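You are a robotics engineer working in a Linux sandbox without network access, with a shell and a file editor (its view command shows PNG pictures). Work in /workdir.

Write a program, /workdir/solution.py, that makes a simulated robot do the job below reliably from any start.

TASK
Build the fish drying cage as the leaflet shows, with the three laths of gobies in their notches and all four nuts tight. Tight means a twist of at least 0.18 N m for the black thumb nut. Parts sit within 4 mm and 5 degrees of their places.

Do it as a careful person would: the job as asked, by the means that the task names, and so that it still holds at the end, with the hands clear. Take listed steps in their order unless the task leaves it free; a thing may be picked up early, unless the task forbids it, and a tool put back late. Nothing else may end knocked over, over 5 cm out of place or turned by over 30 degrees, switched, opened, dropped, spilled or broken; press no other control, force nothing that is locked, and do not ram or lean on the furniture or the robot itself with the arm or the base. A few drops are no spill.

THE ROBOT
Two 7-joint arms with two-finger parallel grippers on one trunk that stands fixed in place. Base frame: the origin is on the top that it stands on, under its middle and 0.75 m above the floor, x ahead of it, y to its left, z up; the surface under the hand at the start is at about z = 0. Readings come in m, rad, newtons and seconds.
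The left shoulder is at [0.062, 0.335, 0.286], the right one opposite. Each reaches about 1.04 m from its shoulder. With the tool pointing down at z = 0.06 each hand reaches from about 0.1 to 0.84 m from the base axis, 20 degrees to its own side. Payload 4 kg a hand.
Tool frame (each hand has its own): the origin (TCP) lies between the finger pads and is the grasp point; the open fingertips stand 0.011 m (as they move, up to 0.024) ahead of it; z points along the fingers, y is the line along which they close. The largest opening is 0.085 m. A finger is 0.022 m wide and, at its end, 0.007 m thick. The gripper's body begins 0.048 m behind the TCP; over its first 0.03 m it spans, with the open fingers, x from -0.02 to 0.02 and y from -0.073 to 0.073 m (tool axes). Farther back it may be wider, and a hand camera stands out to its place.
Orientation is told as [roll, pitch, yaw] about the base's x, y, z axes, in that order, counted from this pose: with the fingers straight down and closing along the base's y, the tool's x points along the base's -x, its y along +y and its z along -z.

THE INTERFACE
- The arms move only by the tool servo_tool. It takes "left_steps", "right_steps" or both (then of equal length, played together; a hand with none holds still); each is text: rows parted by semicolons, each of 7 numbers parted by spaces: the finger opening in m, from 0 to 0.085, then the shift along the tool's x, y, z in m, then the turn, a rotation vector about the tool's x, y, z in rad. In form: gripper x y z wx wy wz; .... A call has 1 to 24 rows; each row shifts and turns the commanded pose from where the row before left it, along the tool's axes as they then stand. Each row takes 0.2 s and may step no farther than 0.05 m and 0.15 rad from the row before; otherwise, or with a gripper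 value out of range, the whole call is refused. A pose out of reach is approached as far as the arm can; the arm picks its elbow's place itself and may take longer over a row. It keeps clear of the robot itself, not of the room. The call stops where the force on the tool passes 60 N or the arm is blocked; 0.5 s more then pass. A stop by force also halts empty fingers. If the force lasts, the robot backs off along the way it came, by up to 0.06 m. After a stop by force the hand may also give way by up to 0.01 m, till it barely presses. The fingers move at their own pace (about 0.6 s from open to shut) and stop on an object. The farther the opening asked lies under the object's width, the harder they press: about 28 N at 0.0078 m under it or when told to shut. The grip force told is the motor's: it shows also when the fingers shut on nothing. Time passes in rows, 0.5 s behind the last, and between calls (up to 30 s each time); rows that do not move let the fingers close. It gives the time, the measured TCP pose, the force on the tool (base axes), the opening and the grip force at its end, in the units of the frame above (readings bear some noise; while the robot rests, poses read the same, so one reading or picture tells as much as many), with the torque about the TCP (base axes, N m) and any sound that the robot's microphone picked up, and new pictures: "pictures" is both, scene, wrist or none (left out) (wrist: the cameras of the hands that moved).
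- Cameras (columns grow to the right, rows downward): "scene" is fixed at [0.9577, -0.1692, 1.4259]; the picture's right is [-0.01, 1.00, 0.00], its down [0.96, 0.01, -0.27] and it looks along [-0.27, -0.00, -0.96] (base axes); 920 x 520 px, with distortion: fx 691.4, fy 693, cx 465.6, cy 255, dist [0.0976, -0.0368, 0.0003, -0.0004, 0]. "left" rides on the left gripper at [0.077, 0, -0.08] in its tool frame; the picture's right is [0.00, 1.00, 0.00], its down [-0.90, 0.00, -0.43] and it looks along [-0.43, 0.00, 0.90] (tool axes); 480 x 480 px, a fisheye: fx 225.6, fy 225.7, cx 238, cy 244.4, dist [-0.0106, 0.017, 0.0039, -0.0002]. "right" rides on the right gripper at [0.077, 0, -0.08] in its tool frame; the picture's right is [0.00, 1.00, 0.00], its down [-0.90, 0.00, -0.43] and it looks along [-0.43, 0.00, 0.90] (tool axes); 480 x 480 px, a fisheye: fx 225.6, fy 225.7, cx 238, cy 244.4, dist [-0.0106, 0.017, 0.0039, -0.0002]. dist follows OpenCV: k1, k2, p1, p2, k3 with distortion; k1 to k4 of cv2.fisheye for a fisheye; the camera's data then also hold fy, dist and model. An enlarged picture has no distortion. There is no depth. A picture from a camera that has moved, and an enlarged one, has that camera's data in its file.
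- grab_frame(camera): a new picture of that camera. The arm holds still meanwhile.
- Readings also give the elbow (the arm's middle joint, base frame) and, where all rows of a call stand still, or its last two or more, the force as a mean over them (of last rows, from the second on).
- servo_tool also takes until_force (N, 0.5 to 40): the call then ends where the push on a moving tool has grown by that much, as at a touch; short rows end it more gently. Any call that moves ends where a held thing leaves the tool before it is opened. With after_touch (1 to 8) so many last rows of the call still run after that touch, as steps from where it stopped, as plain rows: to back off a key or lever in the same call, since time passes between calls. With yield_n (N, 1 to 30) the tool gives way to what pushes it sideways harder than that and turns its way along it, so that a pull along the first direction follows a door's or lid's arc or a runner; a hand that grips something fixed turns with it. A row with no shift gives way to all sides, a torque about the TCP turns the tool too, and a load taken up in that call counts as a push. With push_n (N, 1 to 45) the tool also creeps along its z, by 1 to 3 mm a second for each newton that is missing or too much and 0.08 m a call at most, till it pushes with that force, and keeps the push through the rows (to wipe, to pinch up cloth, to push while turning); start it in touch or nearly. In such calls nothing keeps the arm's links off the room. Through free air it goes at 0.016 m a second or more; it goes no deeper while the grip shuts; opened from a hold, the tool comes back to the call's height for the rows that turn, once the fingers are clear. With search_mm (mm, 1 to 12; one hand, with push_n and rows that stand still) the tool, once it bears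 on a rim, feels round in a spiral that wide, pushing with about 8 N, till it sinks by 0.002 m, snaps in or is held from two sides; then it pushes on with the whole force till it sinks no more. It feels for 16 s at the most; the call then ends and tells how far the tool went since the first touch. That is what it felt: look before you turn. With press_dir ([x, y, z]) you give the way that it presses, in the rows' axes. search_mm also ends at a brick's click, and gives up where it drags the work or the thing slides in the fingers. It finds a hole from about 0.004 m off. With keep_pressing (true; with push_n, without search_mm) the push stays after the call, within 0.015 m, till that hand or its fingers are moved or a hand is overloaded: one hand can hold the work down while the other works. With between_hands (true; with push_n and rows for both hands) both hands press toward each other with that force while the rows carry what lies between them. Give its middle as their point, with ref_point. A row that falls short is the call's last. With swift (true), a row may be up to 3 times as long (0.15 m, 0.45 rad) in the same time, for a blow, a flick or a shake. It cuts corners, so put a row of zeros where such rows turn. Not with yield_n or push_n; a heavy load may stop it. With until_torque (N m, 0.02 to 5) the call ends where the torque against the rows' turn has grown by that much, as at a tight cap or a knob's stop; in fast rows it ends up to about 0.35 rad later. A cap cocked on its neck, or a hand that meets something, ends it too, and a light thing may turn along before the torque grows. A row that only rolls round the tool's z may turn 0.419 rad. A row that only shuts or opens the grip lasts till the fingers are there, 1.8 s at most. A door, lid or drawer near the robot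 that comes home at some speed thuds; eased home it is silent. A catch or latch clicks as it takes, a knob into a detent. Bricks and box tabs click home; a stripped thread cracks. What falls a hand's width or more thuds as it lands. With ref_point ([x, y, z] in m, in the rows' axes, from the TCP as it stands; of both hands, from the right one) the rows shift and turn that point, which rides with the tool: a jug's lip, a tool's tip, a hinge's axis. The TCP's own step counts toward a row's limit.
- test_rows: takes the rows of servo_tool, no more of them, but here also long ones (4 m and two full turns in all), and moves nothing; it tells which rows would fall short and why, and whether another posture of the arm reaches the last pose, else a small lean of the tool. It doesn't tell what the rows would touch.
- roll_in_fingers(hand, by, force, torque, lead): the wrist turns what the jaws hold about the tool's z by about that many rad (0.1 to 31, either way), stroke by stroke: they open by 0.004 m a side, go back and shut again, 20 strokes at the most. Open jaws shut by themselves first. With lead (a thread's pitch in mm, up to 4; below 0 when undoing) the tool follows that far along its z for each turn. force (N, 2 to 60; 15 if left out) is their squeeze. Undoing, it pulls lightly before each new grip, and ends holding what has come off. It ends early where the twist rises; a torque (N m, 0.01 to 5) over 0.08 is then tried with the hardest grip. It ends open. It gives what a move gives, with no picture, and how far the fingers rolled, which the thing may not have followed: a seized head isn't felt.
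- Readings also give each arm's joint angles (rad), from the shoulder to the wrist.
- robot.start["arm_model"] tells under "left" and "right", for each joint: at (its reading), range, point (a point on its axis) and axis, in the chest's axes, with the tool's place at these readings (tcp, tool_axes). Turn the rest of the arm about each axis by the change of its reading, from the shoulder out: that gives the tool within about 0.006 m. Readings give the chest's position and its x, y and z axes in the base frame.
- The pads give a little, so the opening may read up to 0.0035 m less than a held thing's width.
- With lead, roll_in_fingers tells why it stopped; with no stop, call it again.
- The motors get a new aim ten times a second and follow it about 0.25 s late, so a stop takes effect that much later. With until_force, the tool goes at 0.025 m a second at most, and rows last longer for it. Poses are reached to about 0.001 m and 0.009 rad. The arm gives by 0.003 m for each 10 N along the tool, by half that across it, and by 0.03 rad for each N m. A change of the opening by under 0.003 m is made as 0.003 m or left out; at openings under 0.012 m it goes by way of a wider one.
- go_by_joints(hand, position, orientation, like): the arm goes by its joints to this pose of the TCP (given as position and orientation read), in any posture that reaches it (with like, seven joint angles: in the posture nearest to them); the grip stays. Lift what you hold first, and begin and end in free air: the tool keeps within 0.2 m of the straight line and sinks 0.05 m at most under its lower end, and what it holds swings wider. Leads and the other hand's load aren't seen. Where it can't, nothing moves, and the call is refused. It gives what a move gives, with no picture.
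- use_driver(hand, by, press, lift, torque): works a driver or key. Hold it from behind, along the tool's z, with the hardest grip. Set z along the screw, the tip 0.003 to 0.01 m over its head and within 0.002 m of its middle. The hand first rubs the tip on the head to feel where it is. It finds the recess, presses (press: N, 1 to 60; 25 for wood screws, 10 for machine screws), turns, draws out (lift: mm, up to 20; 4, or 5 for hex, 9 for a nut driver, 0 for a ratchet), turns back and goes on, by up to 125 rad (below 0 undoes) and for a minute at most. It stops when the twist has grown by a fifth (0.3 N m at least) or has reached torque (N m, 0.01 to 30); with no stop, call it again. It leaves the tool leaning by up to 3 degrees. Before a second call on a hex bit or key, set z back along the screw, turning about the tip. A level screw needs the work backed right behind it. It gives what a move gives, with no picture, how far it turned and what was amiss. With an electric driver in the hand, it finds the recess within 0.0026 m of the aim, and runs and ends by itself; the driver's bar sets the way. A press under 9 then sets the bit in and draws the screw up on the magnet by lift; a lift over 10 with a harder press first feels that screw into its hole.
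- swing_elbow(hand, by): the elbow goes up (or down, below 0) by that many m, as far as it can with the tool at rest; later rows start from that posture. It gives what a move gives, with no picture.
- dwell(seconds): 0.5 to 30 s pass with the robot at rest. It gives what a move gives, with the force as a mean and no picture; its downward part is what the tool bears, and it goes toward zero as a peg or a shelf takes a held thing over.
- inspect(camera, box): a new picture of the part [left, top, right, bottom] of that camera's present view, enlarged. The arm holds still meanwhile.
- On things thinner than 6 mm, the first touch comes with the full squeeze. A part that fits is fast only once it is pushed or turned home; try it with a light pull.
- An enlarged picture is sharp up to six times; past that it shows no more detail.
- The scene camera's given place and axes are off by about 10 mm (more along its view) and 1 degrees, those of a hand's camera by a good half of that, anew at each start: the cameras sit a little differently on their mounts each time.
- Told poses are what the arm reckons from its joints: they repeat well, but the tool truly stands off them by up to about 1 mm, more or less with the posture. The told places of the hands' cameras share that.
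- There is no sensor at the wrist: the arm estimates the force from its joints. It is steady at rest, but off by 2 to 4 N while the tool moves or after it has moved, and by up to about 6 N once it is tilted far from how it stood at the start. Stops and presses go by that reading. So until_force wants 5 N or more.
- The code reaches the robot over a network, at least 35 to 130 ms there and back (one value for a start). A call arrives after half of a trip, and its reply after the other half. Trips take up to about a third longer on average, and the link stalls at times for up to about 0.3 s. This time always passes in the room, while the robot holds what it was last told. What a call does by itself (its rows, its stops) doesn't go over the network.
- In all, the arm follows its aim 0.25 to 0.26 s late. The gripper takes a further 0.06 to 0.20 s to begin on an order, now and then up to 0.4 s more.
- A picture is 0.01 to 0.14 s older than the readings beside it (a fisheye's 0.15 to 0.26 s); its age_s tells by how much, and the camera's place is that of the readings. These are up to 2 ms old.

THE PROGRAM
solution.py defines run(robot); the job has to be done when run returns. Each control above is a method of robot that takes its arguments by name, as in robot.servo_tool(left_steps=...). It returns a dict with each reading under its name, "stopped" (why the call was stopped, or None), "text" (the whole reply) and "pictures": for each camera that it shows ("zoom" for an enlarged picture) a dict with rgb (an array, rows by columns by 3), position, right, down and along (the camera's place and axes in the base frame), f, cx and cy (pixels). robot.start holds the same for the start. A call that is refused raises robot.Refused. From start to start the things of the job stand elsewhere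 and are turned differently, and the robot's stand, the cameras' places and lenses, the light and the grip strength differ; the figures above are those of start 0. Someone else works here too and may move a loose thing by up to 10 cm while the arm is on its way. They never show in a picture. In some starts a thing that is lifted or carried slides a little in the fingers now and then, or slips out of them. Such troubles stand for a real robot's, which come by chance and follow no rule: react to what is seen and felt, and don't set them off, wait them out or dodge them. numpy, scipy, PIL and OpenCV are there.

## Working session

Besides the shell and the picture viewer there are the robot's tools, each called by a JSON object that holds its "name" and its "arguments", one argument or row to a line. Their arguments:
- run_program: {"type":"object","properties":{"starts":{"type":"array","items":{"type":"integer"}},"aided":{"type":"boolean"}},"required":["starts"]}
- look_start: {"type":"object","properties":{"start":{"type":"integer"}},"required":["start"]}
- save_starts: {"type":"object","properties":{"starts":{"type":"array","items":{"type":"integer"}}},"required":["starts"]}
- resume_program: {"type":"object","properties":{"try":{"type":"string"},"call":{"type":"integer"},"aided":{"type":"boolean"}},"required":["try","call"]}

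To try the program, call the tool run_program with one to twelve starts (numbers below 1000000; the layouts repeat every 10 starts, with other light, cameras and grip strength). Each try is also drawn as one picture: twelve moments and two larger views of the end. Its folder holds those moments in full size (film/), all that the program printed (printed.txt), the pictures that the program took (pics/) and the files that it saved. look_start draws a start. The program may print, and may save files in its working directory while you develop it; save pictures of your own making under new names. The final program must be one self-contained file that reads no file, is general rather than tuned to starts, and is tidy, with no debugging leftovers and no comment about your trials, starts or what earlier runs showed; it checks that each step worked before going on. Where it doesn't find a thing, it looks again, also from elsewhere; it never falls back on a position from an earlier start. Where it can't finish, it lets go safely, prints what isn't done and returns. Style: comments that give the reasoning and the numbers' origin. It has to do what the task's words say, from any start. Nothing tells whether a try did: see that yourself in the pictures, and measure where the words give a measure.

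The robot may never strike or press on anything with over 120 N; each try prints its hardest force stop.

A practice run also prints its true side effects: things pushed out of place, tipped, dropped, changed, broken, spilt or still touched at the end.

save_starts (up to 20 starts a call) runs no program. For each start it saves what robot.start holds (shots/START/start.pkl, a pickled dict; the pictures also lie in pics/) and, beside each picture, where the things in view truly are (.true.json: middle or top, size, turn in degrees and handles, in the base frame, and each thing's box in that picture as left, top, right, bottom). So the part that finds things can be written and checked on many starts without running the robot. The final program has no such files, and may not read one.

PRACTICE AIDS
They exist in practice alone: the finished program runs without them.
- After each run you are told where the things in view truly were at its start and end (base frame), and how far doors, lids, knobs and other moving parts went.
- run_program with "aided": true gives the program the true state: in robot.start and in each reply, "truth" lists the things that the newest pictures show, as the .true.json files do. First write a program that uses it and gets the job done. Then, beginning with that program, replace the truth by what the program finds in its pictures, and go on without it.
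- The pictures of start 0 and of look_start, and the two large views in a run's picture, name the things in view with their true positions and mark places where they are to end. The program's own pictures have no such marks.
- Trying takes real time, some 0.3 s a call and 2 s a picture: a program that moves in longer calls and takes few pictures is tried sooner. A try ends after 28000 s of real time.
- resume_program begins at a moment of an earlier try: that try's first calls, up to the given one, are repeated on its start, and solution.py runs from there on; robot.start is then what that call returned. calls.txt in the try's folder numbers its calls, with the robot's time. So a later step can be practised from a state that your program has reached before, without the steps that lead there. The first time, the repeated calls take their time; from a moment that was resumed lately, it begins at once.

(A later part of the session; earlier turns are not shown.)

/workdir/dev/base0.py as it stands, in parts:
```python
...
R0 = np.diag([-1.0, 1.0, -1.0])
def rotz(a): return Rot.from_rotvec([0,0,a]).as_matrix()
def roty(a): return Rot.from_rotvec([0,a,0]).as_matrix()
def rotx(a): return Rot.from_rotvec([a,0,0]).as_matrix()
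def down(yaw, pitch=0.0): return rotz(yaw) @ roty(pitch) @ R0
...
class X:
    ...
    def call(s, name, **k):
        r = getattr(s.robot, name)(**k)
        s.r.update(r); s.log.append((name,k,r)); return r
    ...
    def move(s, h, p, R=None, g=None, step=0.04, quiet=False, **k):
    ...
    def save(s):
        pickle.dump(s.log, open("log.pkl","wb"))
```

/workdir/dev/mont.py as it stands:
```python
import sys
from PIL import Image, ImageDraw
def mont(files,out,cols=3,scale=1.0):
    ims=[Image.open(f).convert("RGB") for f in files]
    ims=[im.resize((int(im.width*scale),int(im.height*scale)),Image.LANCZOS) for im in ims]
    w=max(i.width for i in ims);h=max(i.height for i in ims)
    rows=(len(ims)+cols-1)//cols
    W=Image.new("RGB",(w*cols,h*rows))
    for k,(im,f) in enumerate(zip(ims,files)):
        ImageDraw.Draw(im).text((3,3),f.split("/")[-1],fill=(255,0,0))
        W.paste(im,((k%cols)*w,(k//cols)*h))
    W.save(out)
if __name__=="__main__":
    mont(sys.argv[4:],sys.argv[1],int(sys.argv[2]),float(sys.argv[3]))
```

View /tmp/a.png

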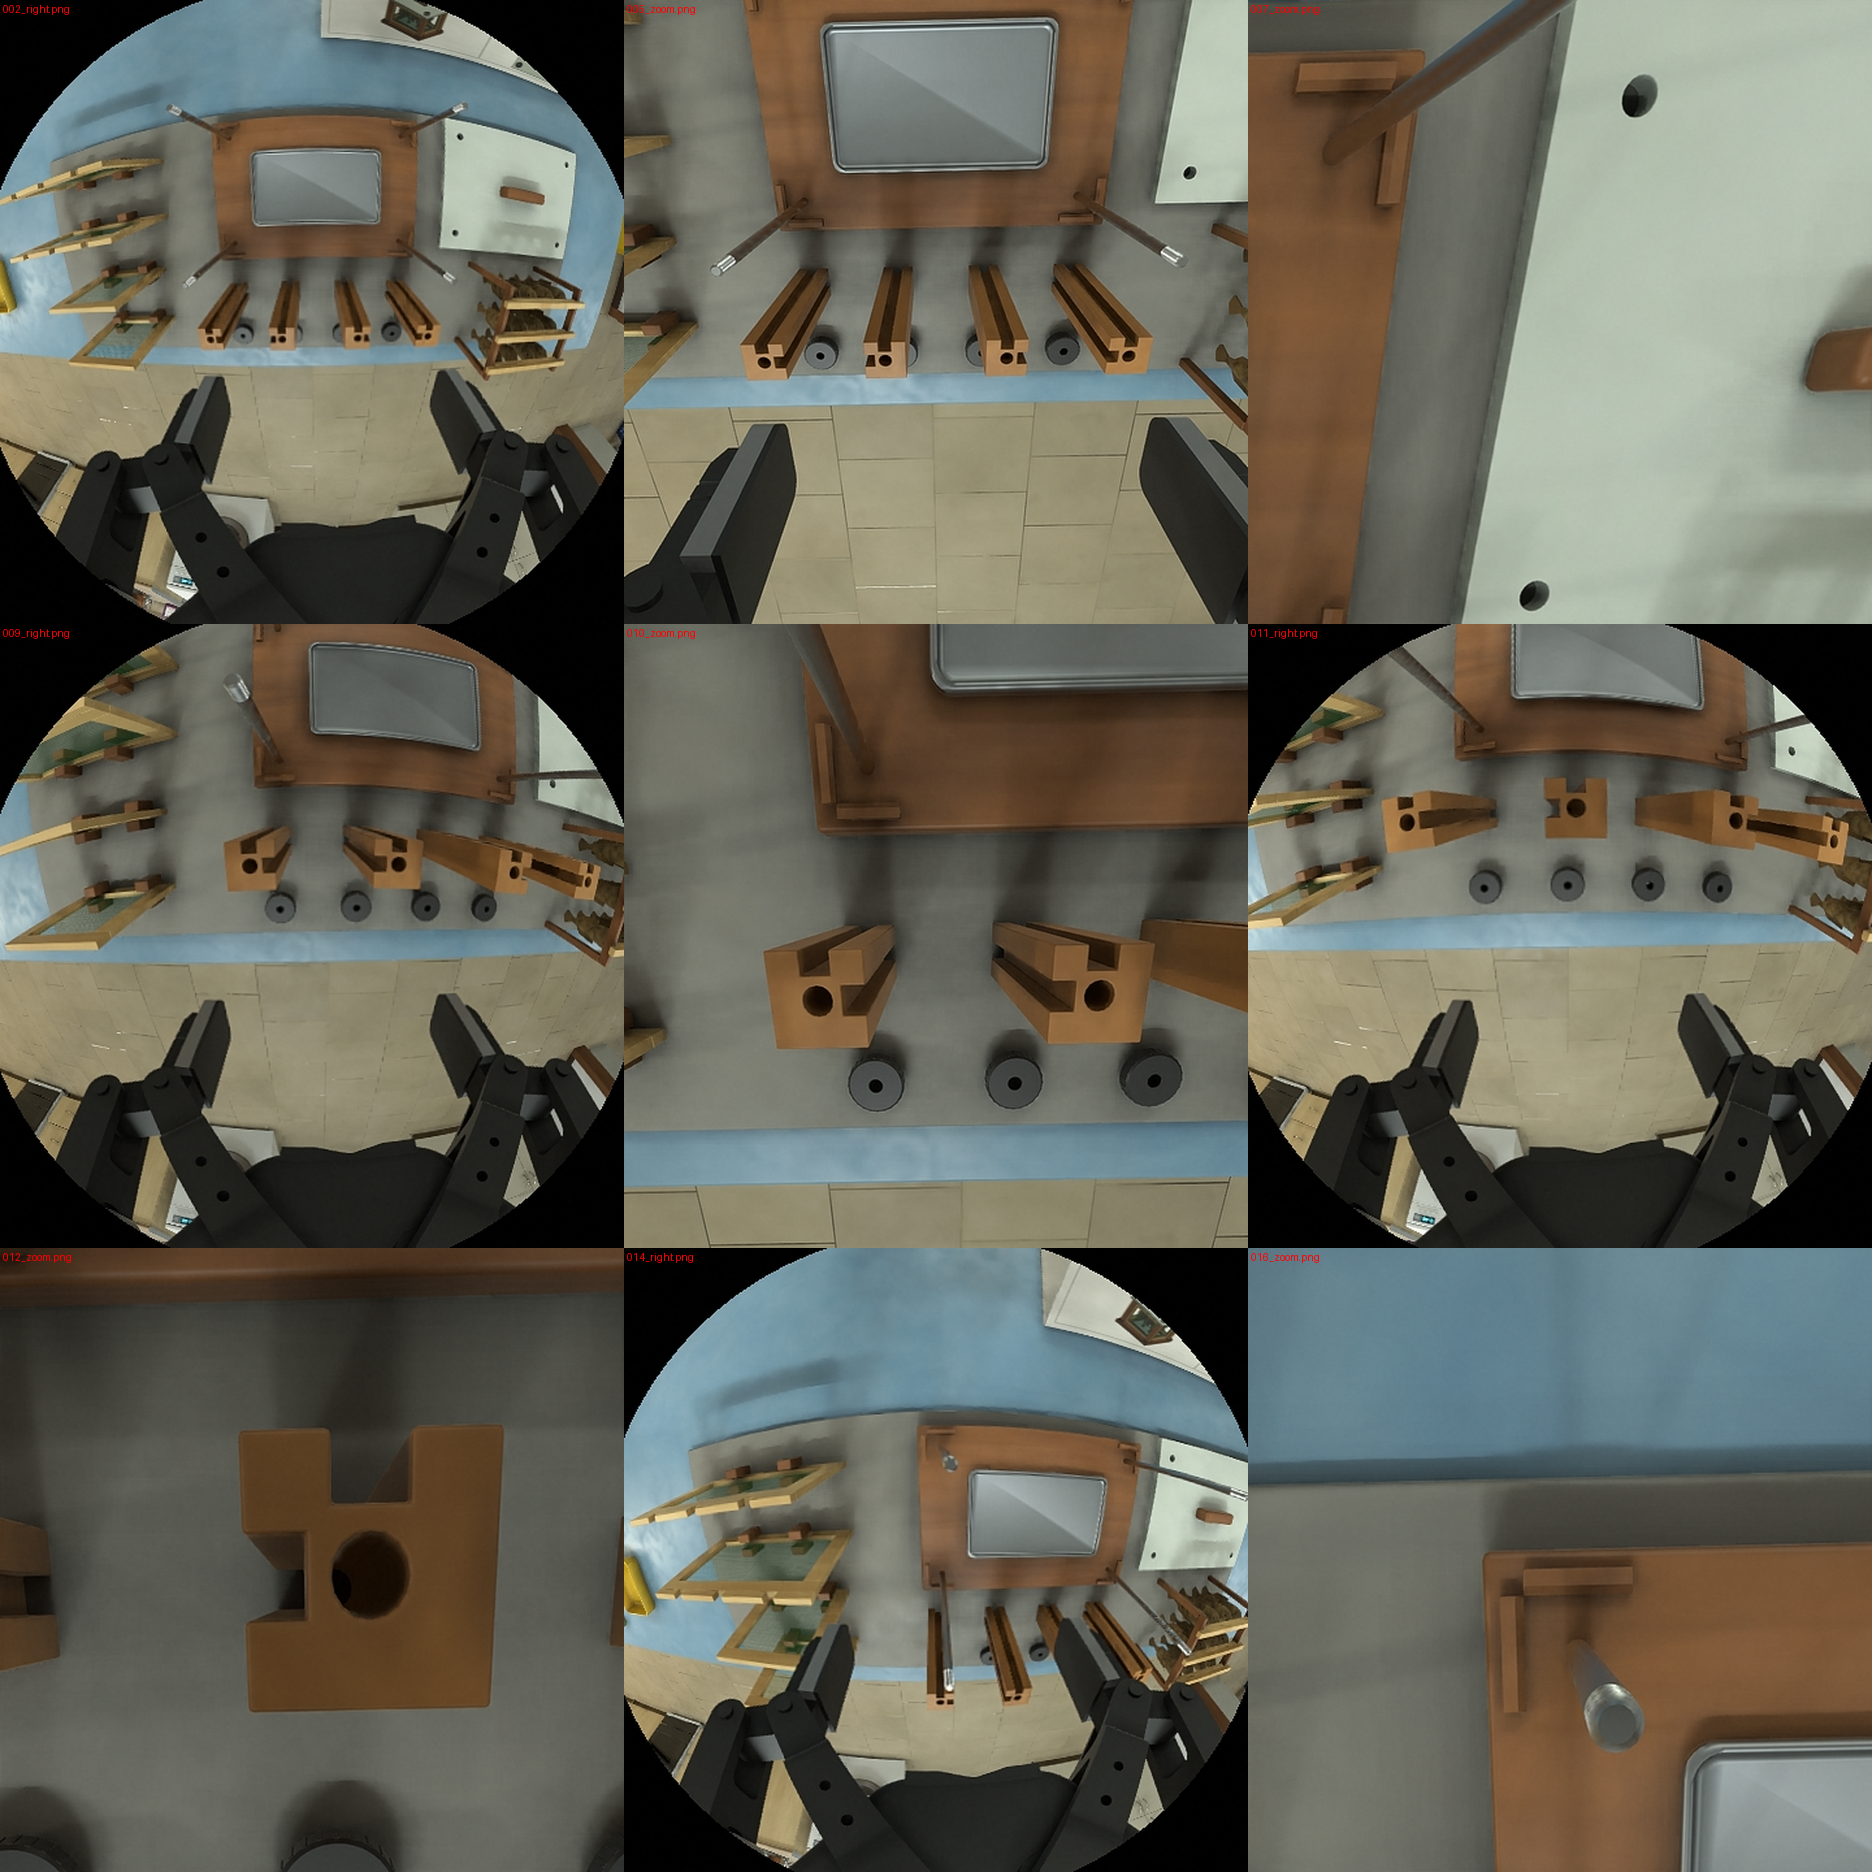

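```bash
cd /workdir; cat > dev/kin.py <<'EOF'
import numpy as np, pickle
from scipy.spatial.transform import Rotation as Rot
from scipy.optimize import least_squares
import sys; sys.path.insert(0,'/workdir/dev')
from base0 import *
class Kin:
    def __init__(s, start, h):
        m=start["arm_model"][h]; s.at=np.array(m["at"]); s.rng=np.array(m["range"])
        c=np.array(start["chest position"])
        s.pt=np.array(m["point"])+c; s.ax=np.array(m["axis"]); s.ax/=np.linalg.norm(s.ax,axis=1)[:,None]
        s.tcp=np.array(m["tcp"])+c; s.R=np.array(m["tool_axes"]).T
    def fk(s,q):
        R=np.eye(3); t=np.zeros(3); pts=[]
        for i in range(7):
            pts.append(R@s.pt[i]+t)
            Ri=Rot.from_rotvec(s.ax[i]*(q[i]-s.at[i])).as_matrix()
            t=t+R@(s.pt[i]-Ri@s.pt[i]); R=R@Ri
        return R@s.tcp+t, R@s.R, np.array(pts)
    def ik(s,p,R,q0,w=0.003):
        def f(q):
            a,b,_=s.fk(q)
            return np.r_[a-p,0.3*Rot.from_matrix(b@R.T).as_rotvec(),w*(q-q0)]
        r=least_squares(f,np.clip(q0,s.rng[:,0]+.01,s.rng[:,1]-.01),bounds=(s.rng[:,0],s.rng[:,1]))
        return r.x,np.linalg.norm(r.fun[:6])
if __name__=="__main__":
    st=pickle.load(open('/workdir/shots/0/start.pkl','rb'))
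    for h,q0 in (("left",[0,0.5,0,1.4,0,1.3,0]),("right",[0,0.5,0,1.4,0,1.3,0])):
        k=Kin(st,h)
        for i in (27,13,4,1):
            s2=pickle.load(open(f'/workdir/shots/{i}/start.pkl','rb'))
            print(h,i,k.fk(s2[h+"_joint angles"])[0].round(4),s2[h+"_position"])
        for p in [(0.535,-0.275,.33),(0.535,-0.075,.33),(0.535,0.125,.33),(0.47,0.125,.33),(0.47,-0.275,.33),(0.405,-0.275,.33),(0.675,0.11,0.12),(0.675,0.11,0.3),(0.675,0.31,0.3),(0.647,-0.445,0.3),(0.647,-0.245,0.3),(0.67,-0.07,0.2),(0.67,-0.14,0.2),(0.67,0.13,0.2),(0.608,-0.07,0.33),(0.608,-0.01,0.33),(0.608,-0.14,0.33)]:
            q,e=k.ik(np.array(p),down(np.pi),np.array(q0,float))
            print(h,p,q.round(2),round(e,4),k.fk(q)[2][3].round(2))
EOF
python3 dev/kin.py
```

```text
left 27 [0.4291 0.167  0.3047] [0.429, 0.167, 0.3043]
left 13 [0.5412 0.0373 0.3066] [0.5417, 0.0374, 0.3066]
left 4 [0.5353 0.0912 0.2587] [0.5357, 0.0914, 0.2588]
left 1 [0.488  0.2399 0.292 ] [0.4881, 0.2398, 0.2922]
left (0.535, -0.275, 0.33) [ 0.92  1.09  0.84  0.03 -0.83  1.84 -0.89] 0.0799 [0.29 0.04 0.48]
left (0.535, -0.075, 0.33) [ 0.71  0.86  0.02  0.45 -0.02  1.83 -0.7 ] 0.0002 [0.31 0.13 0.56]
left (0.535, 0.125, 0.33) [ 0.38  0.51 -0.04  1.11  0.02  1.52 -0.42] 0.0 [0.25 0.26 0.65]
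left (0.47, 0.125, 0.33) [ 0.4   0.36 -0.1   1.34  0.03  1.44 -0.49] 0.0 [0.2  0.28 0.68]
left (0.47, -0.275, 0.33) [ 0.99  1.08  0.57  0.03 -0.56  1.9  -0.96] 0.0555 [0.27 0.02 0.48]
left (0.405, -0.275, 0.33) [ 1.06  1.07  0.31  0.03 -0.31  1.96 -1.04] 0.0335 [0.25 0.01 0.49]
left (0.675, 0.11, 0.12) [ 0.35  0.99  0.02  0.87 -0.02  1.29 -0.33] 0.0001 [0.39 0.21 0.52]
left (0.675, 0.11, 0.3) [ 0.34  0.99  0.03  0.28 -0.02  1.87 -0.34] 0.0004 [0.39 0.22 0.52]
left (0.675, 0.31, 0.3) [ 0.03  0.8   0.02  0.67 -0.01  1.67 -0.03] 0.0001 [0.36 0.32 0.58]
left (0.647, -0.445, 0.3) [ 0.95  1.22  1.56  0.03 -1.55  1.44 -0.92] 0.2026 [0.3  0.01 0.43]
left (0.647, -0.245, 0.3) [ 0.8   1.15  1.06  0.03 -1.05  1.73 -0.76] 0.1048 [0.34 0.06 0.45]
left (0.67, -0.07, 0.2) [ 0.58  1.25  0.17  0.03 -0.16  1.81 -0.58] 0.0197 [0.4  0.12 0.42]
left (0.67, -0.14, 0.2) [ 0.66  1.26  0.46  0.03 -0.45  1.74 -0.65] 0.047 [0.38 0.09 0.41]
left (0.67, 0.13, 0.2) [ 0.32  0.9   0.02  0.79 -0.01  1.45 -0.31] 0.0001 [0.37 0.23 0.55]
left (0.608, -0.07, 0.33) [ 0.63  1.06  0.19  0.03 -0.19  1.99 -0.62] 0.0219 [0.36 0.12 0.49]
left (0.608, -0.01, 0.33) [ 0.55  1.02  0.03  0.12 -0.03  2.   -0.55] 0.0011 [0.37 0.15 0.51]
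left (0.608, -0.14, 0.33) [ 0.72  1.08  0.5   0.03 -0.5   1.92 -0.7 ] 0.0498 [0.34 0.09 0.48]
right 27 [ 0.4992 -0.3358  0.244 ] [0.4993, -0.3357, 0.2443]
right 13 [ 0.3807 -0.2577  0.3566] [0.3807, -0.2575, 0.3568]
right 4 [ 0.4532 -0.3008  0.2618] [0.4527, -0.3009, 0.2614]
right 1 [ 0.4984 -0.3355  0.2918] [0.4986, -0.3356, 0.2919]
right (0.535, -0.275, 0.33) [ 0.1   0.4  -0.02  1.27  0.01  1.46 -0.12] 0.0 [ 0.23 -0.32  0.67]
right (0.535, -0.075, 0.33) [ 0.47  0.56 -0.03  1.01  0.02  1.56 -0.5 ] 0.0001 [ 0.26 -0.23  0.64]
right (0.535, 0.125, 0.33) [ 0.76  1.06  0.07  0.03 -0.07  2.03 -0.76] 0.0086 [ 0.33 -0.08  0.49]
right (0.47, 0.125, 0.33) [ 0.84  0.81  0.02  0.56 -0.01  1.77 -0.83] 0.0002 [ 0.27 -0.11  0.58]
right (0.47, -0.275, 0.33) [ 0.1   0.25 -0.05  1.49  0.01  1.4  -0.14] 0.0 [ 0.16 -0.33  0.69]
right (0.405, -0.275, 0.33) [ 0.09  0.1  -0.08  1.68  0.01  1.36 -0.16] 0.0 [ 0.1  -0.33  0.7 ]
right (0.675, 0.11, 0.12) [ 0.62  1.36  0.21  0.03 -0.21  1.69 -0.62] 0.0242 [ 0.4  -0.09  0.37]
right (0.675, 0.11, 0.3) [ 0.63  1.13  0.66  0.03 -0.65  1.84 -0.61] 0.0625 [ 0.37 -0.11  0.46]
right (0.675, 0.31, 0.3) [ 0.83  1.18  1.34  0.03 -1.33  1.6  -0.8 ] 0.1473 [ 0.33 -0.05  0.44]
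right (0.647, -0.445, 0.3) [-0.19  0.74  0.02  0.79 -0.01  1.61  0.2 ] 0.0001 [ 0.34 -0.39  0.6 ]
right (0.647, -0.245, 0.3) [ 0.15  0.72  0.01  0.82 -0.01  1.6  -0.14] 0.0001 [ 0.34 -0.3   0.6 ]
right (0.67, -0.07, 0.2) [ 0.41  0.98  0.02  0.63 -0.02  1.53 -0.39] 0.0001 [ 0.38 -0.2   0.52]
right (0.67, -0.14, 0.2) [ 0.31  0.89  0.02  0.81 -0.01  1.44 -0.29] 0.0001 [ 0.37 -0.24  0.55]
right (0.67, 0.13, 0.2) [ 0.65  1.26  0.42  0.03 -0.41  1.75 -0.64] 0.0429 [ 0.38 -0.09  0.41]
right (0.608, -0.07, 0.33) [ 0.45  0.78  0.01  0.61 -0.01  1.75 -0.44] 0.0001 [ 0.33 -0.21  0.58]
right (0.608, -0.01, 0.33) [ 0.53  0.92  0.03  0.32 -0.02  1.89 -0.52] 0.0003 [ 0.35 -0.16  0.54]
right (0.608, -0.14, 0.33) [ 0.33  0.69  0.    0.8  -0.    1.66 -0.33] 0.0001 [ 0.31 -0.25  0.61]
```

```bash
cd /workdir; cat > dev/cam.py <<'EOF'
import numpy as np, cv2
def cam_R(p):
    R=np.array([p["right"],p["down"],p["along"]],float).T
    u,_,vt=np.linalg.svd(R); return u@vt
def proj_c(p,Xc):
    Xc=np.atleast_2d(Xc); x,y,z=Xc.T
    m=p.get("model")
    if m=="fisheye":
        r=np.hypot(x,y)+1e-12; th=np.arctan2(r,z); k=p["dist"]; t2=th*th
        d=th*(1+t2*(k[0]+t2*(k[1]+t2*(k[2]+t2*k[3]))))
        return np.c_[p["cx"]+p["f"]*d*x/r,p["cy"]+p["fy"]*d*y/r]
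    a,b=x/z,y/z
    if m=="radial":
        k=p["dist"]; r2=a*a+b*b; s=1+r2*(k[0]+r2*(k[1]+r2*k[4]))
        a,b=a*s+2*k[2]*a*b+k[3]*(r2+2*a*a), b*s+k[2]*(r2+2*b*b)+2*k[3]*a*b
    return np.c_[p["cx"]+p["f"]*a,p["cy"]+p.get("fy",p["f"])*b]
def proj(p,X): return proj_c(p,(np.atleast_2d(X)-p["position"])@cam_R(p))
EOF
cat dev/base0.py dev/cam.py > solution.py; cat >> solution.py <<'EOF'
def run(robot):
    x = X(robot)
    dy = [t for t in robot.start["truth"] if t["name"]=="cage roof"][0]["centre"][1]-0.11 if isinstance(robot.start["truth"],list) else 0
    print(type(robot.start["truth"]), dy)
    fe={}
    def go(h,p,yaw,pitch=0,roll=0,dump=True):
        R=rotx(roll)@roty(pitch)@rotz(yaw)@R0
        x.move(h,np.array(p)+[0,dy,0],R)
        x.call("dwell",seconds=0.8)
        r=x.call("grab_frame",camera=h); fe[h]=r["pictures"][h]
    def zoom(h,P,rad):
        P=np.array(P)+[0,dy,0]
        p=fe[h]; uv=proj(p,P)[0]; d=np.linalg.norm(P-p["position"])
        w=max(30,p["f"]*rad/d)
        box=[int(max(0,uv[0]-w)),int(max(0,uv[1]-w)),int(min(480,uv[0]+w)),int(min(480,uv[1]+w))]
        try: x.call("inspect",camera=h,box=box)
        except Exception as e: print("refused",box,e)
    for h,p in (("left",[0.5,0.3+dy/2,0.36]),("right",[0.5,-0.33+dy/2,0.36])):
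        x.move(h,[*x.cmd[h][0][:2],0.36])
        r=x.call("go_by_joints",hand=h,position=p,orientation=[0,0,np.pi],like=[0,0.5,0,1.4,0,1.3,0])
        print(r["text"])
        x.cmd[h]=(np.array(p),down(np.pi))
    pi=np.pi
    h="right"
    go(h,[0.53,-0.245,0.22],pi); zoom(h,[0.608,-0.28,0.143],0.02); zoom(h,[0.608,-0.21,0.143],0.02); zoom(h,[0.535,-0.275,0.18],0.015); zoom(h,[0.535,-0.275,0.02],0.03); zoom(h,[0.405,-0.275,0.18],0.015); zoom(h,[0.405,-0.275,0.02],0.03); zoom(h,[0.535,-0.075,0.18],0.015); zoom(h,[0.67,-0.28,0.02],0.025)
    go(h,[0.58,-0.2,0.22],pi/2); zoom(h,[0.608,-0.28,0.143],0.02); zoom(h,[0.608,-0.21,0.143],0.02); zoom(h,[0.535,-0.275,0.18],0.015); zoom(h,[0.535,-0.275,0.02],0.03); zoom(h,[0.405,-0.075,0.18],0.015); zoom(h,[0.535,-0.075,0.02],0.03); zoom(h,[0.535,-0.075,0.18],0.015); zoom(h,[0.67,-0.21,0.02],0.025)
    go(h,[0.58,-0.2,0.25],pi)
    go(h,[0.55,-0.3,0.22],1.5*pi); zoom(h,[0.608,-0.28,0.143],0.02); zoom(h,[0.608,-0.21,0.143],0.02); zoom(h,[0.535,-0.275,0.18],0.015); zoom(h,[0.535,-0.275,0.02],0.03); zoom(h,[0.405,-0.275,0.18],0.015); zoom(h,[0.405,-0.275,0.02],0.03); zoom(h,[0.67,-0.28,0.02],0.025); zoom(h,[0.572,-0.445,0.075],0.09)
    go(h,[0.55,-0.465,0.22],pi); zoom(h,[0.498,-0.465,0.075],0.11); zoom(h,[0.498,-0.465,0.14],0.03); zoom(h,[0.498,-0.41,0.14],0.035); zoom(h,[0.498,-0.52,0.14],0.035);zoom(h,[0.572,-0.445,0.09],0.08);zoom(h,[0.647,-0.445,0.14],0.07)
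    go(h,[0.42,-0.465,0.22],pi); zoom(h,[0.498,-0.465,0.14],0.1); zoom(h,[0.423,-0.465,0.09],0.11); zoom(h,[0.423,-0.465,0.14],0.03); zoom(h,[0.423,-0.41,0.14],0.035); zoom(h,[0.423,-0.52,0.14],0.035)
    go(h,[0.71,-0.445,0.18],pi); zoom(h,[0.647,-0.445,0.075],0.09); zoom(h,[0.647,-0.42,0.02],0.04); zoom(h,[0.647,-0.40,0.13],0.03)
    go(h,[0.70,-0.33,0.18],pi)
    go(h,[0.70,-0.25,0.17],pi); zoom(h,[0.67,-0.28,0.02],0.025);zoom(h,[0.67,-0.21,0.02],0.025); zoom(h,[0.608,-0.28,0.075],0.08); zoom(h,[0.535,-0.275,0.17],0.02)
    x.move(h,[0.6,-0.35+dy,0.33])
    x.move(h,[0.5,-0.45+dy,0.33])
    h="left"
    go(h,[0.55,0.11,0.2],pi); zoom(h,[0.63,0.11,0.12],0.09); zoom(h,[0.63,0.05,0.12],0.025); zoom(h,[0.46,0.11,0.03],0.13); zoom(h,[0.46,0.11,0.03],0.045)
    go(h,[0.71,0.11,0.16],pi); zoom(h,[0.675,0.11,0.07],0.09); zoom(h,[0.675,0.05,0.11],0.025); zoom(h,[0.675,0.17,0.11],0.025)
    go(h,[0.63,0.17,0.18],1.5*pi); zoom(h,[0.63,0.11,0.07],0.09); zoom(h,[0.63,0.17,0.11],0.025); 
    go(h,[0.44,0.11,0.15],1.5*pi); zoom(h,[0.46,0.11,0.03],0.045); zoom(h,[0.395,0.21,0.016],0.03);zoom(h,[0.525,0.21,0.016],0.03);zoom(h,[0.395,0.01,0.016],0.03);zoom(h,[0.525,0.01,0.016],0.03)
    go(h,[0.44,0.11,0.25],pi)
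    go(h,[0.44,0.11,0.22],pi/2); zoom(h,[0.46,0.11,0.03],0.045); zoom(h,[0.395,0.21,0.016],0.03);zoom(h,[0.525,0.21,0.016],0.03);zoom(h,[0.395,0.01,0.016],0.03);zoom(h,[0.525,0.01,0.016],0.03)
    go(h,[0.44,-0.05,0.24],pi); zoom(h,[0.405,-0.075,0.18],0.015); zoom(h,[0.535,-0.075,0.18],0.015); zoom(h,[0.535,-0.075,0.02],0.03);zoom(h,[0.405,-0.075,0.02],0.03); zoom(h,[0.608,-0.07,0.143],0.02)
    x.save()
EOF
```

```text
(no output)
```

{"name": "run_program", "arguments": {
  "starts": [0],
  "aided": true
}}

```text
start 0: the program ran to its end; ended at 90 s after 120 calls; force stops 0; side effects: none; picture: runs/006_start0/film.png
truly, at the start (base frame, m): grooved post middle [0.608, -0.28, 0.076], turned 90.0 degrees; grooved post middle [0.608, -0.21, 0.076], turned 180.0 degrees; grooved post middle [0.608, -0.14, 0.076], turned 90.0 degrees; grooved post middle [0.608, -0.07, 0.076], turned 180.0 degrees; long gauze panel middle [0.423, -0.465, 0.074], turned 90.0 degrees; long gauze panel middle [0.498, -0.465, 0.074], turned 90.0 degrees; short gauze panel middle [0.572, -0.445, 0.075], turned 90.0 degrees; short gauze panel middle [0.647, -0.445, 0.075], turned 90.0 degrees; lath of gobies middle [0.675, 0.11, 0.07], turned 180.0 degrees; lath of gobies middle [0.63, 0.11, 0.07], turned 180.0 degrees; lath of gobies middle [0.585, 0.11, 0.07], turned 180.0 degrees; cage roof middle [0.46, 0.11, 0.025], turned 90.0 degrees; black thumb nut middle [0.67, -0.28, 0.016], turned 90.0 degrees; black thumb nut middle [0.67, -0.21, 0.016], turned 90.0 degrees; black thumb nut middle [0.67, -0.14, 0.016], turned 90.0 degrees; black thumb nut middle [0.67, -0.07, 0.016], turned 90.0 degrees
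truly, at the end (base frame, m): grooved post middle [0.608, -0.28, 0.076], turned 90.0 degrees; grooved post middle [0.608, -0.21, 0.076], turned 180.0 degrees; grooved post middle [0.608, -0.14, 0.076], turned 90.0 degrees; grooved post middle [0.608, -0.07, 0.076], turned 180.0 degrees; long gauze panel middle [0.423, -0.465, 0.074], turned 90.0 degrees; long gauze panel middle [0.498, -0.465, 0.074], turned 90.0 degrees; short gauze panel middle [0.572, -0.445, 0.075], turned 90.0 degrees; short gauze panel middle [0.647, -0.445, 0.075], turned 90.0 degrees; lath of gobies middle [0.675, 0.11, 0.07], turned 180.0 degrees; lath of gobies middle [0.63, 0.11, 0.07], turned 180.0 degrees; lath of gobies middle [0.585, 0.11, 0.07], turned 180.0 degrees; cage roof middle [0.46, 0.11, 0.025], turned 90.0 degrees; black thumb nut middle [0.67, -0.28, 0.016], turned 90.0 degrees; black thumb nut middle [0.67, -0.21, 0.016], turned 90.0 degrees; black thumb nut middle [0.67, -0.14, 0.016], turned 90.0 degrees; black thumb nut middle [0.67, -0.07, 0.016], turned 90.0 degrees
0.6, -1.0]
right_moment: [0.2, -0.26, 0.03]
right_opening: 0.0852
right_gripper_force: 0.1
right_joint angles: [0.007, 0.304, 0.01, 1.325, -0.002, 1.513, 0.005]
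right_elbow: [0.1861, -0.335, 0.6871]
chest position: [0.0001, -0.0001, 0.2859]
chest axes: [[1.0, 0.0, 0.0], [0.0, 1.0, 0.0], [0.0, 0.0, 1.0]]
move right [ 0.53  -0.245  0.22 ] err mm [-0.8  0.1 -0.2] mrad [-4.  -0.   1.6] F [0.5, -0.4, -1.4] op 0.0852 0.0 t 20.6 None
move right [ 0.58 -0.2   0.22] err mm [-0.4  0.4  0.1] mrad [-2.  -3.   3.2] F [-0.6, -0.1, 1.3] op 0.0852 0.0 t 25.7 None
move right [ 0.58 -0.2   0.25] err mm [0.3 0.2 0.4] mrad [-3.   1.  -1.6] F [0.3, -0.5, -0.3] op 0.0852 0.1 t 30.8 None
move right [ 0.55 -0.3   0.22] err mm [ 0.2 -0.1 -0.2] mrad [0.  0.  2.8] F [0.0, -1.0, -0.7] op 0.0852 0.1 t 35.1 None
move right [ 0.55  -0.465  0.22 ] err mm [ 0.1 -0.5  0.4] mrad [-0.   2.   1.6] F [-0.6, -0.6, -2.2] op 0.0852 0.0 t 39.9 None
move right [ 0.42  -0.465  0.22 ] err mm [-0.3 -0.1  0.3] mrad [ 0.  -4.   3.6] F [-0.7, -0.4, 0.1] op 0.0852 0.0 t 43.0 None
move right [ 0.71  -0.445  0.18 ] err mm [-1.2 -0.1  1.1] mrad [-0.   2.   3.6] F [0.1, -0.5, -0.5] op 0.0852 0.1 t 47.8 None
move right [ 0.7  -0.33  0.18] err mm [-0.7 -1.1 -0.3] mrad [-0.   2.   3.6] F [-0.4, 0.2, 0.0] op 0.0852 0.1 t 51.3 None
move right [ 0.7  -0.25  0.17] err mm [-0.3 -0.4  0.4] mrad [-2.   2.   3.6] F [1.1, -1.3, -0.7] op 0.0852 0.0 t 54.0 None
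move right [ 0.6  -0.35  0.33] err mm [0.1 0.5 0.2] mrad [-0.   2.   3.6] F [-1.2, 0.6, -0.2] op 0.0852 0.0 t 58.1 None
move right [ 0.5  -0.45  0.33] err mm [-1.   0.2  0. ] mrad [ 2.  -2.   3.6] F [-0.6, -0.2, -1.0] op 0.0852 0.2 t 59.5 None
move left [0.55 0.11 0.2 ] err mm [-0.5  1.2  0.4] mrad [ 2.  -2.  -5.6] F [-0.8, -1.1, 0.9] op 0.0852 0.0 t 62.1 None
move left [0.71 0.11 0.16] err mm [-0.5  0.7 -0.3] mrad [ 2.  -0.  -5.6] F [0.4, -1.4, -0.3] op 0.0852 0.0 t 65.5 None
move left [0.63 0.17 0.18] err mm [-0.3  0.6 -0.5] mrad [-0.  -2.  -3.2] F [-0.3, -0.9, 0.3] op 0.0852 0.2 t 70.8 None
move left [0.44 0.11 0.15] err mm [-0.8  0.1  0.2] mrad [-0.  -4.  -3.2] F [0.5, -1.1, 0.3] op 0.0852 0.2 t 74.2 None
move left [0.44 0.11 0.25] err mm [-0.8  0.8 -0.3] mrad [-2.  -5.  -1.6] F [-0.3, -1.0, -1.3] op 0.0852 0.0 t 78.8 None
move left [0.44 0.11 0.22] err mm [-0.7  1.  -1. ] mrad [-2.  -4.   0.2] F [-0.4, -1.2, -0.2] op 0.0852 0.1 t 83.2 None
move left [ 0.44 -0.05  0.24] err mm [-0.3  0.7 -0.2] mrad [ 2.   2.  -0.4] F [-0.3, -0.9, -0.2] op 0.0852 0.0 t 87.9 None
```

```bash
cd /workdir/runs/006_start0/pics; ls *.png | tr '\n' ' '; F=($(ls *zoom.png)); python3 ../../../dev/mont.py /tmp/a.png 4 1 ${F[@]:0:16};  python3 ../../../dev/mont.py /tmp/b.png 4 1 ${F[@]:16:16}; python3 ../../../dev/mont.py /tmp/c.png 4 1 ${F[@]:32:16}; python3 ../../../dev/mont.py /tmp/d.png 4 1 ${F[@]:48:16}
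```

```text
000_left.png 000_right.png 000_scene.png 009_right.png 010_zoom.png 011_zoom.png 012_zoom.png 013_zoom.png 014_zoom.png 015_zoom.png 016_zoom.png 017_zoom.png 021_right.png 022_zoom.png 023_zoom.png 024_zoom.png 025_zoom.png 026_zoom.png 027_zoom.png 028_zoom.png 029_zoom.png 033_right.png 037_right.png 038_zoom.png 039_zoom.png 040_zoom.png 041_zoom.png 042_zoom.png 043_zoom.png 044_zoom.png 045_zoom.png 048_right.png 049_zoom.png 050_zoom.png 051_zoom.png 053_zoom.png 054_zoom.png 055_zoom.png 058_right.png 059_zoom.png 060_zoom.png 061_zoom.png 062_zoom.png 063_zoom.png 067_right.png 068_zoom.png 069_zoom.png 070_zoom.png 073_right.png 077_right.png 078_zoom.png 079_zoom.png 080_zoom.png 081_zoom.png 087_left.png 088_zoom.png 089_zoom.png 090_zoom.png 091_zoom.png 095_left.png 096_zoom.png 097_zoom.png 098_zoom.png 102_left.png 103_zoom.png 104_zoom.png 107_left.png 108_zoom.png 109_zoom.png 110_zoom.png 112_zoom.png 113_zoom.png 116_left.png 120_left.png 121_zoom.png 122_zoom.png 123_zoom.png 124_zoom.png 125_zoom.png 129_left.png 130_zoom.png 131_zoom.png 132_zoom.png 133_zoom.png 134_zoom.png 
```

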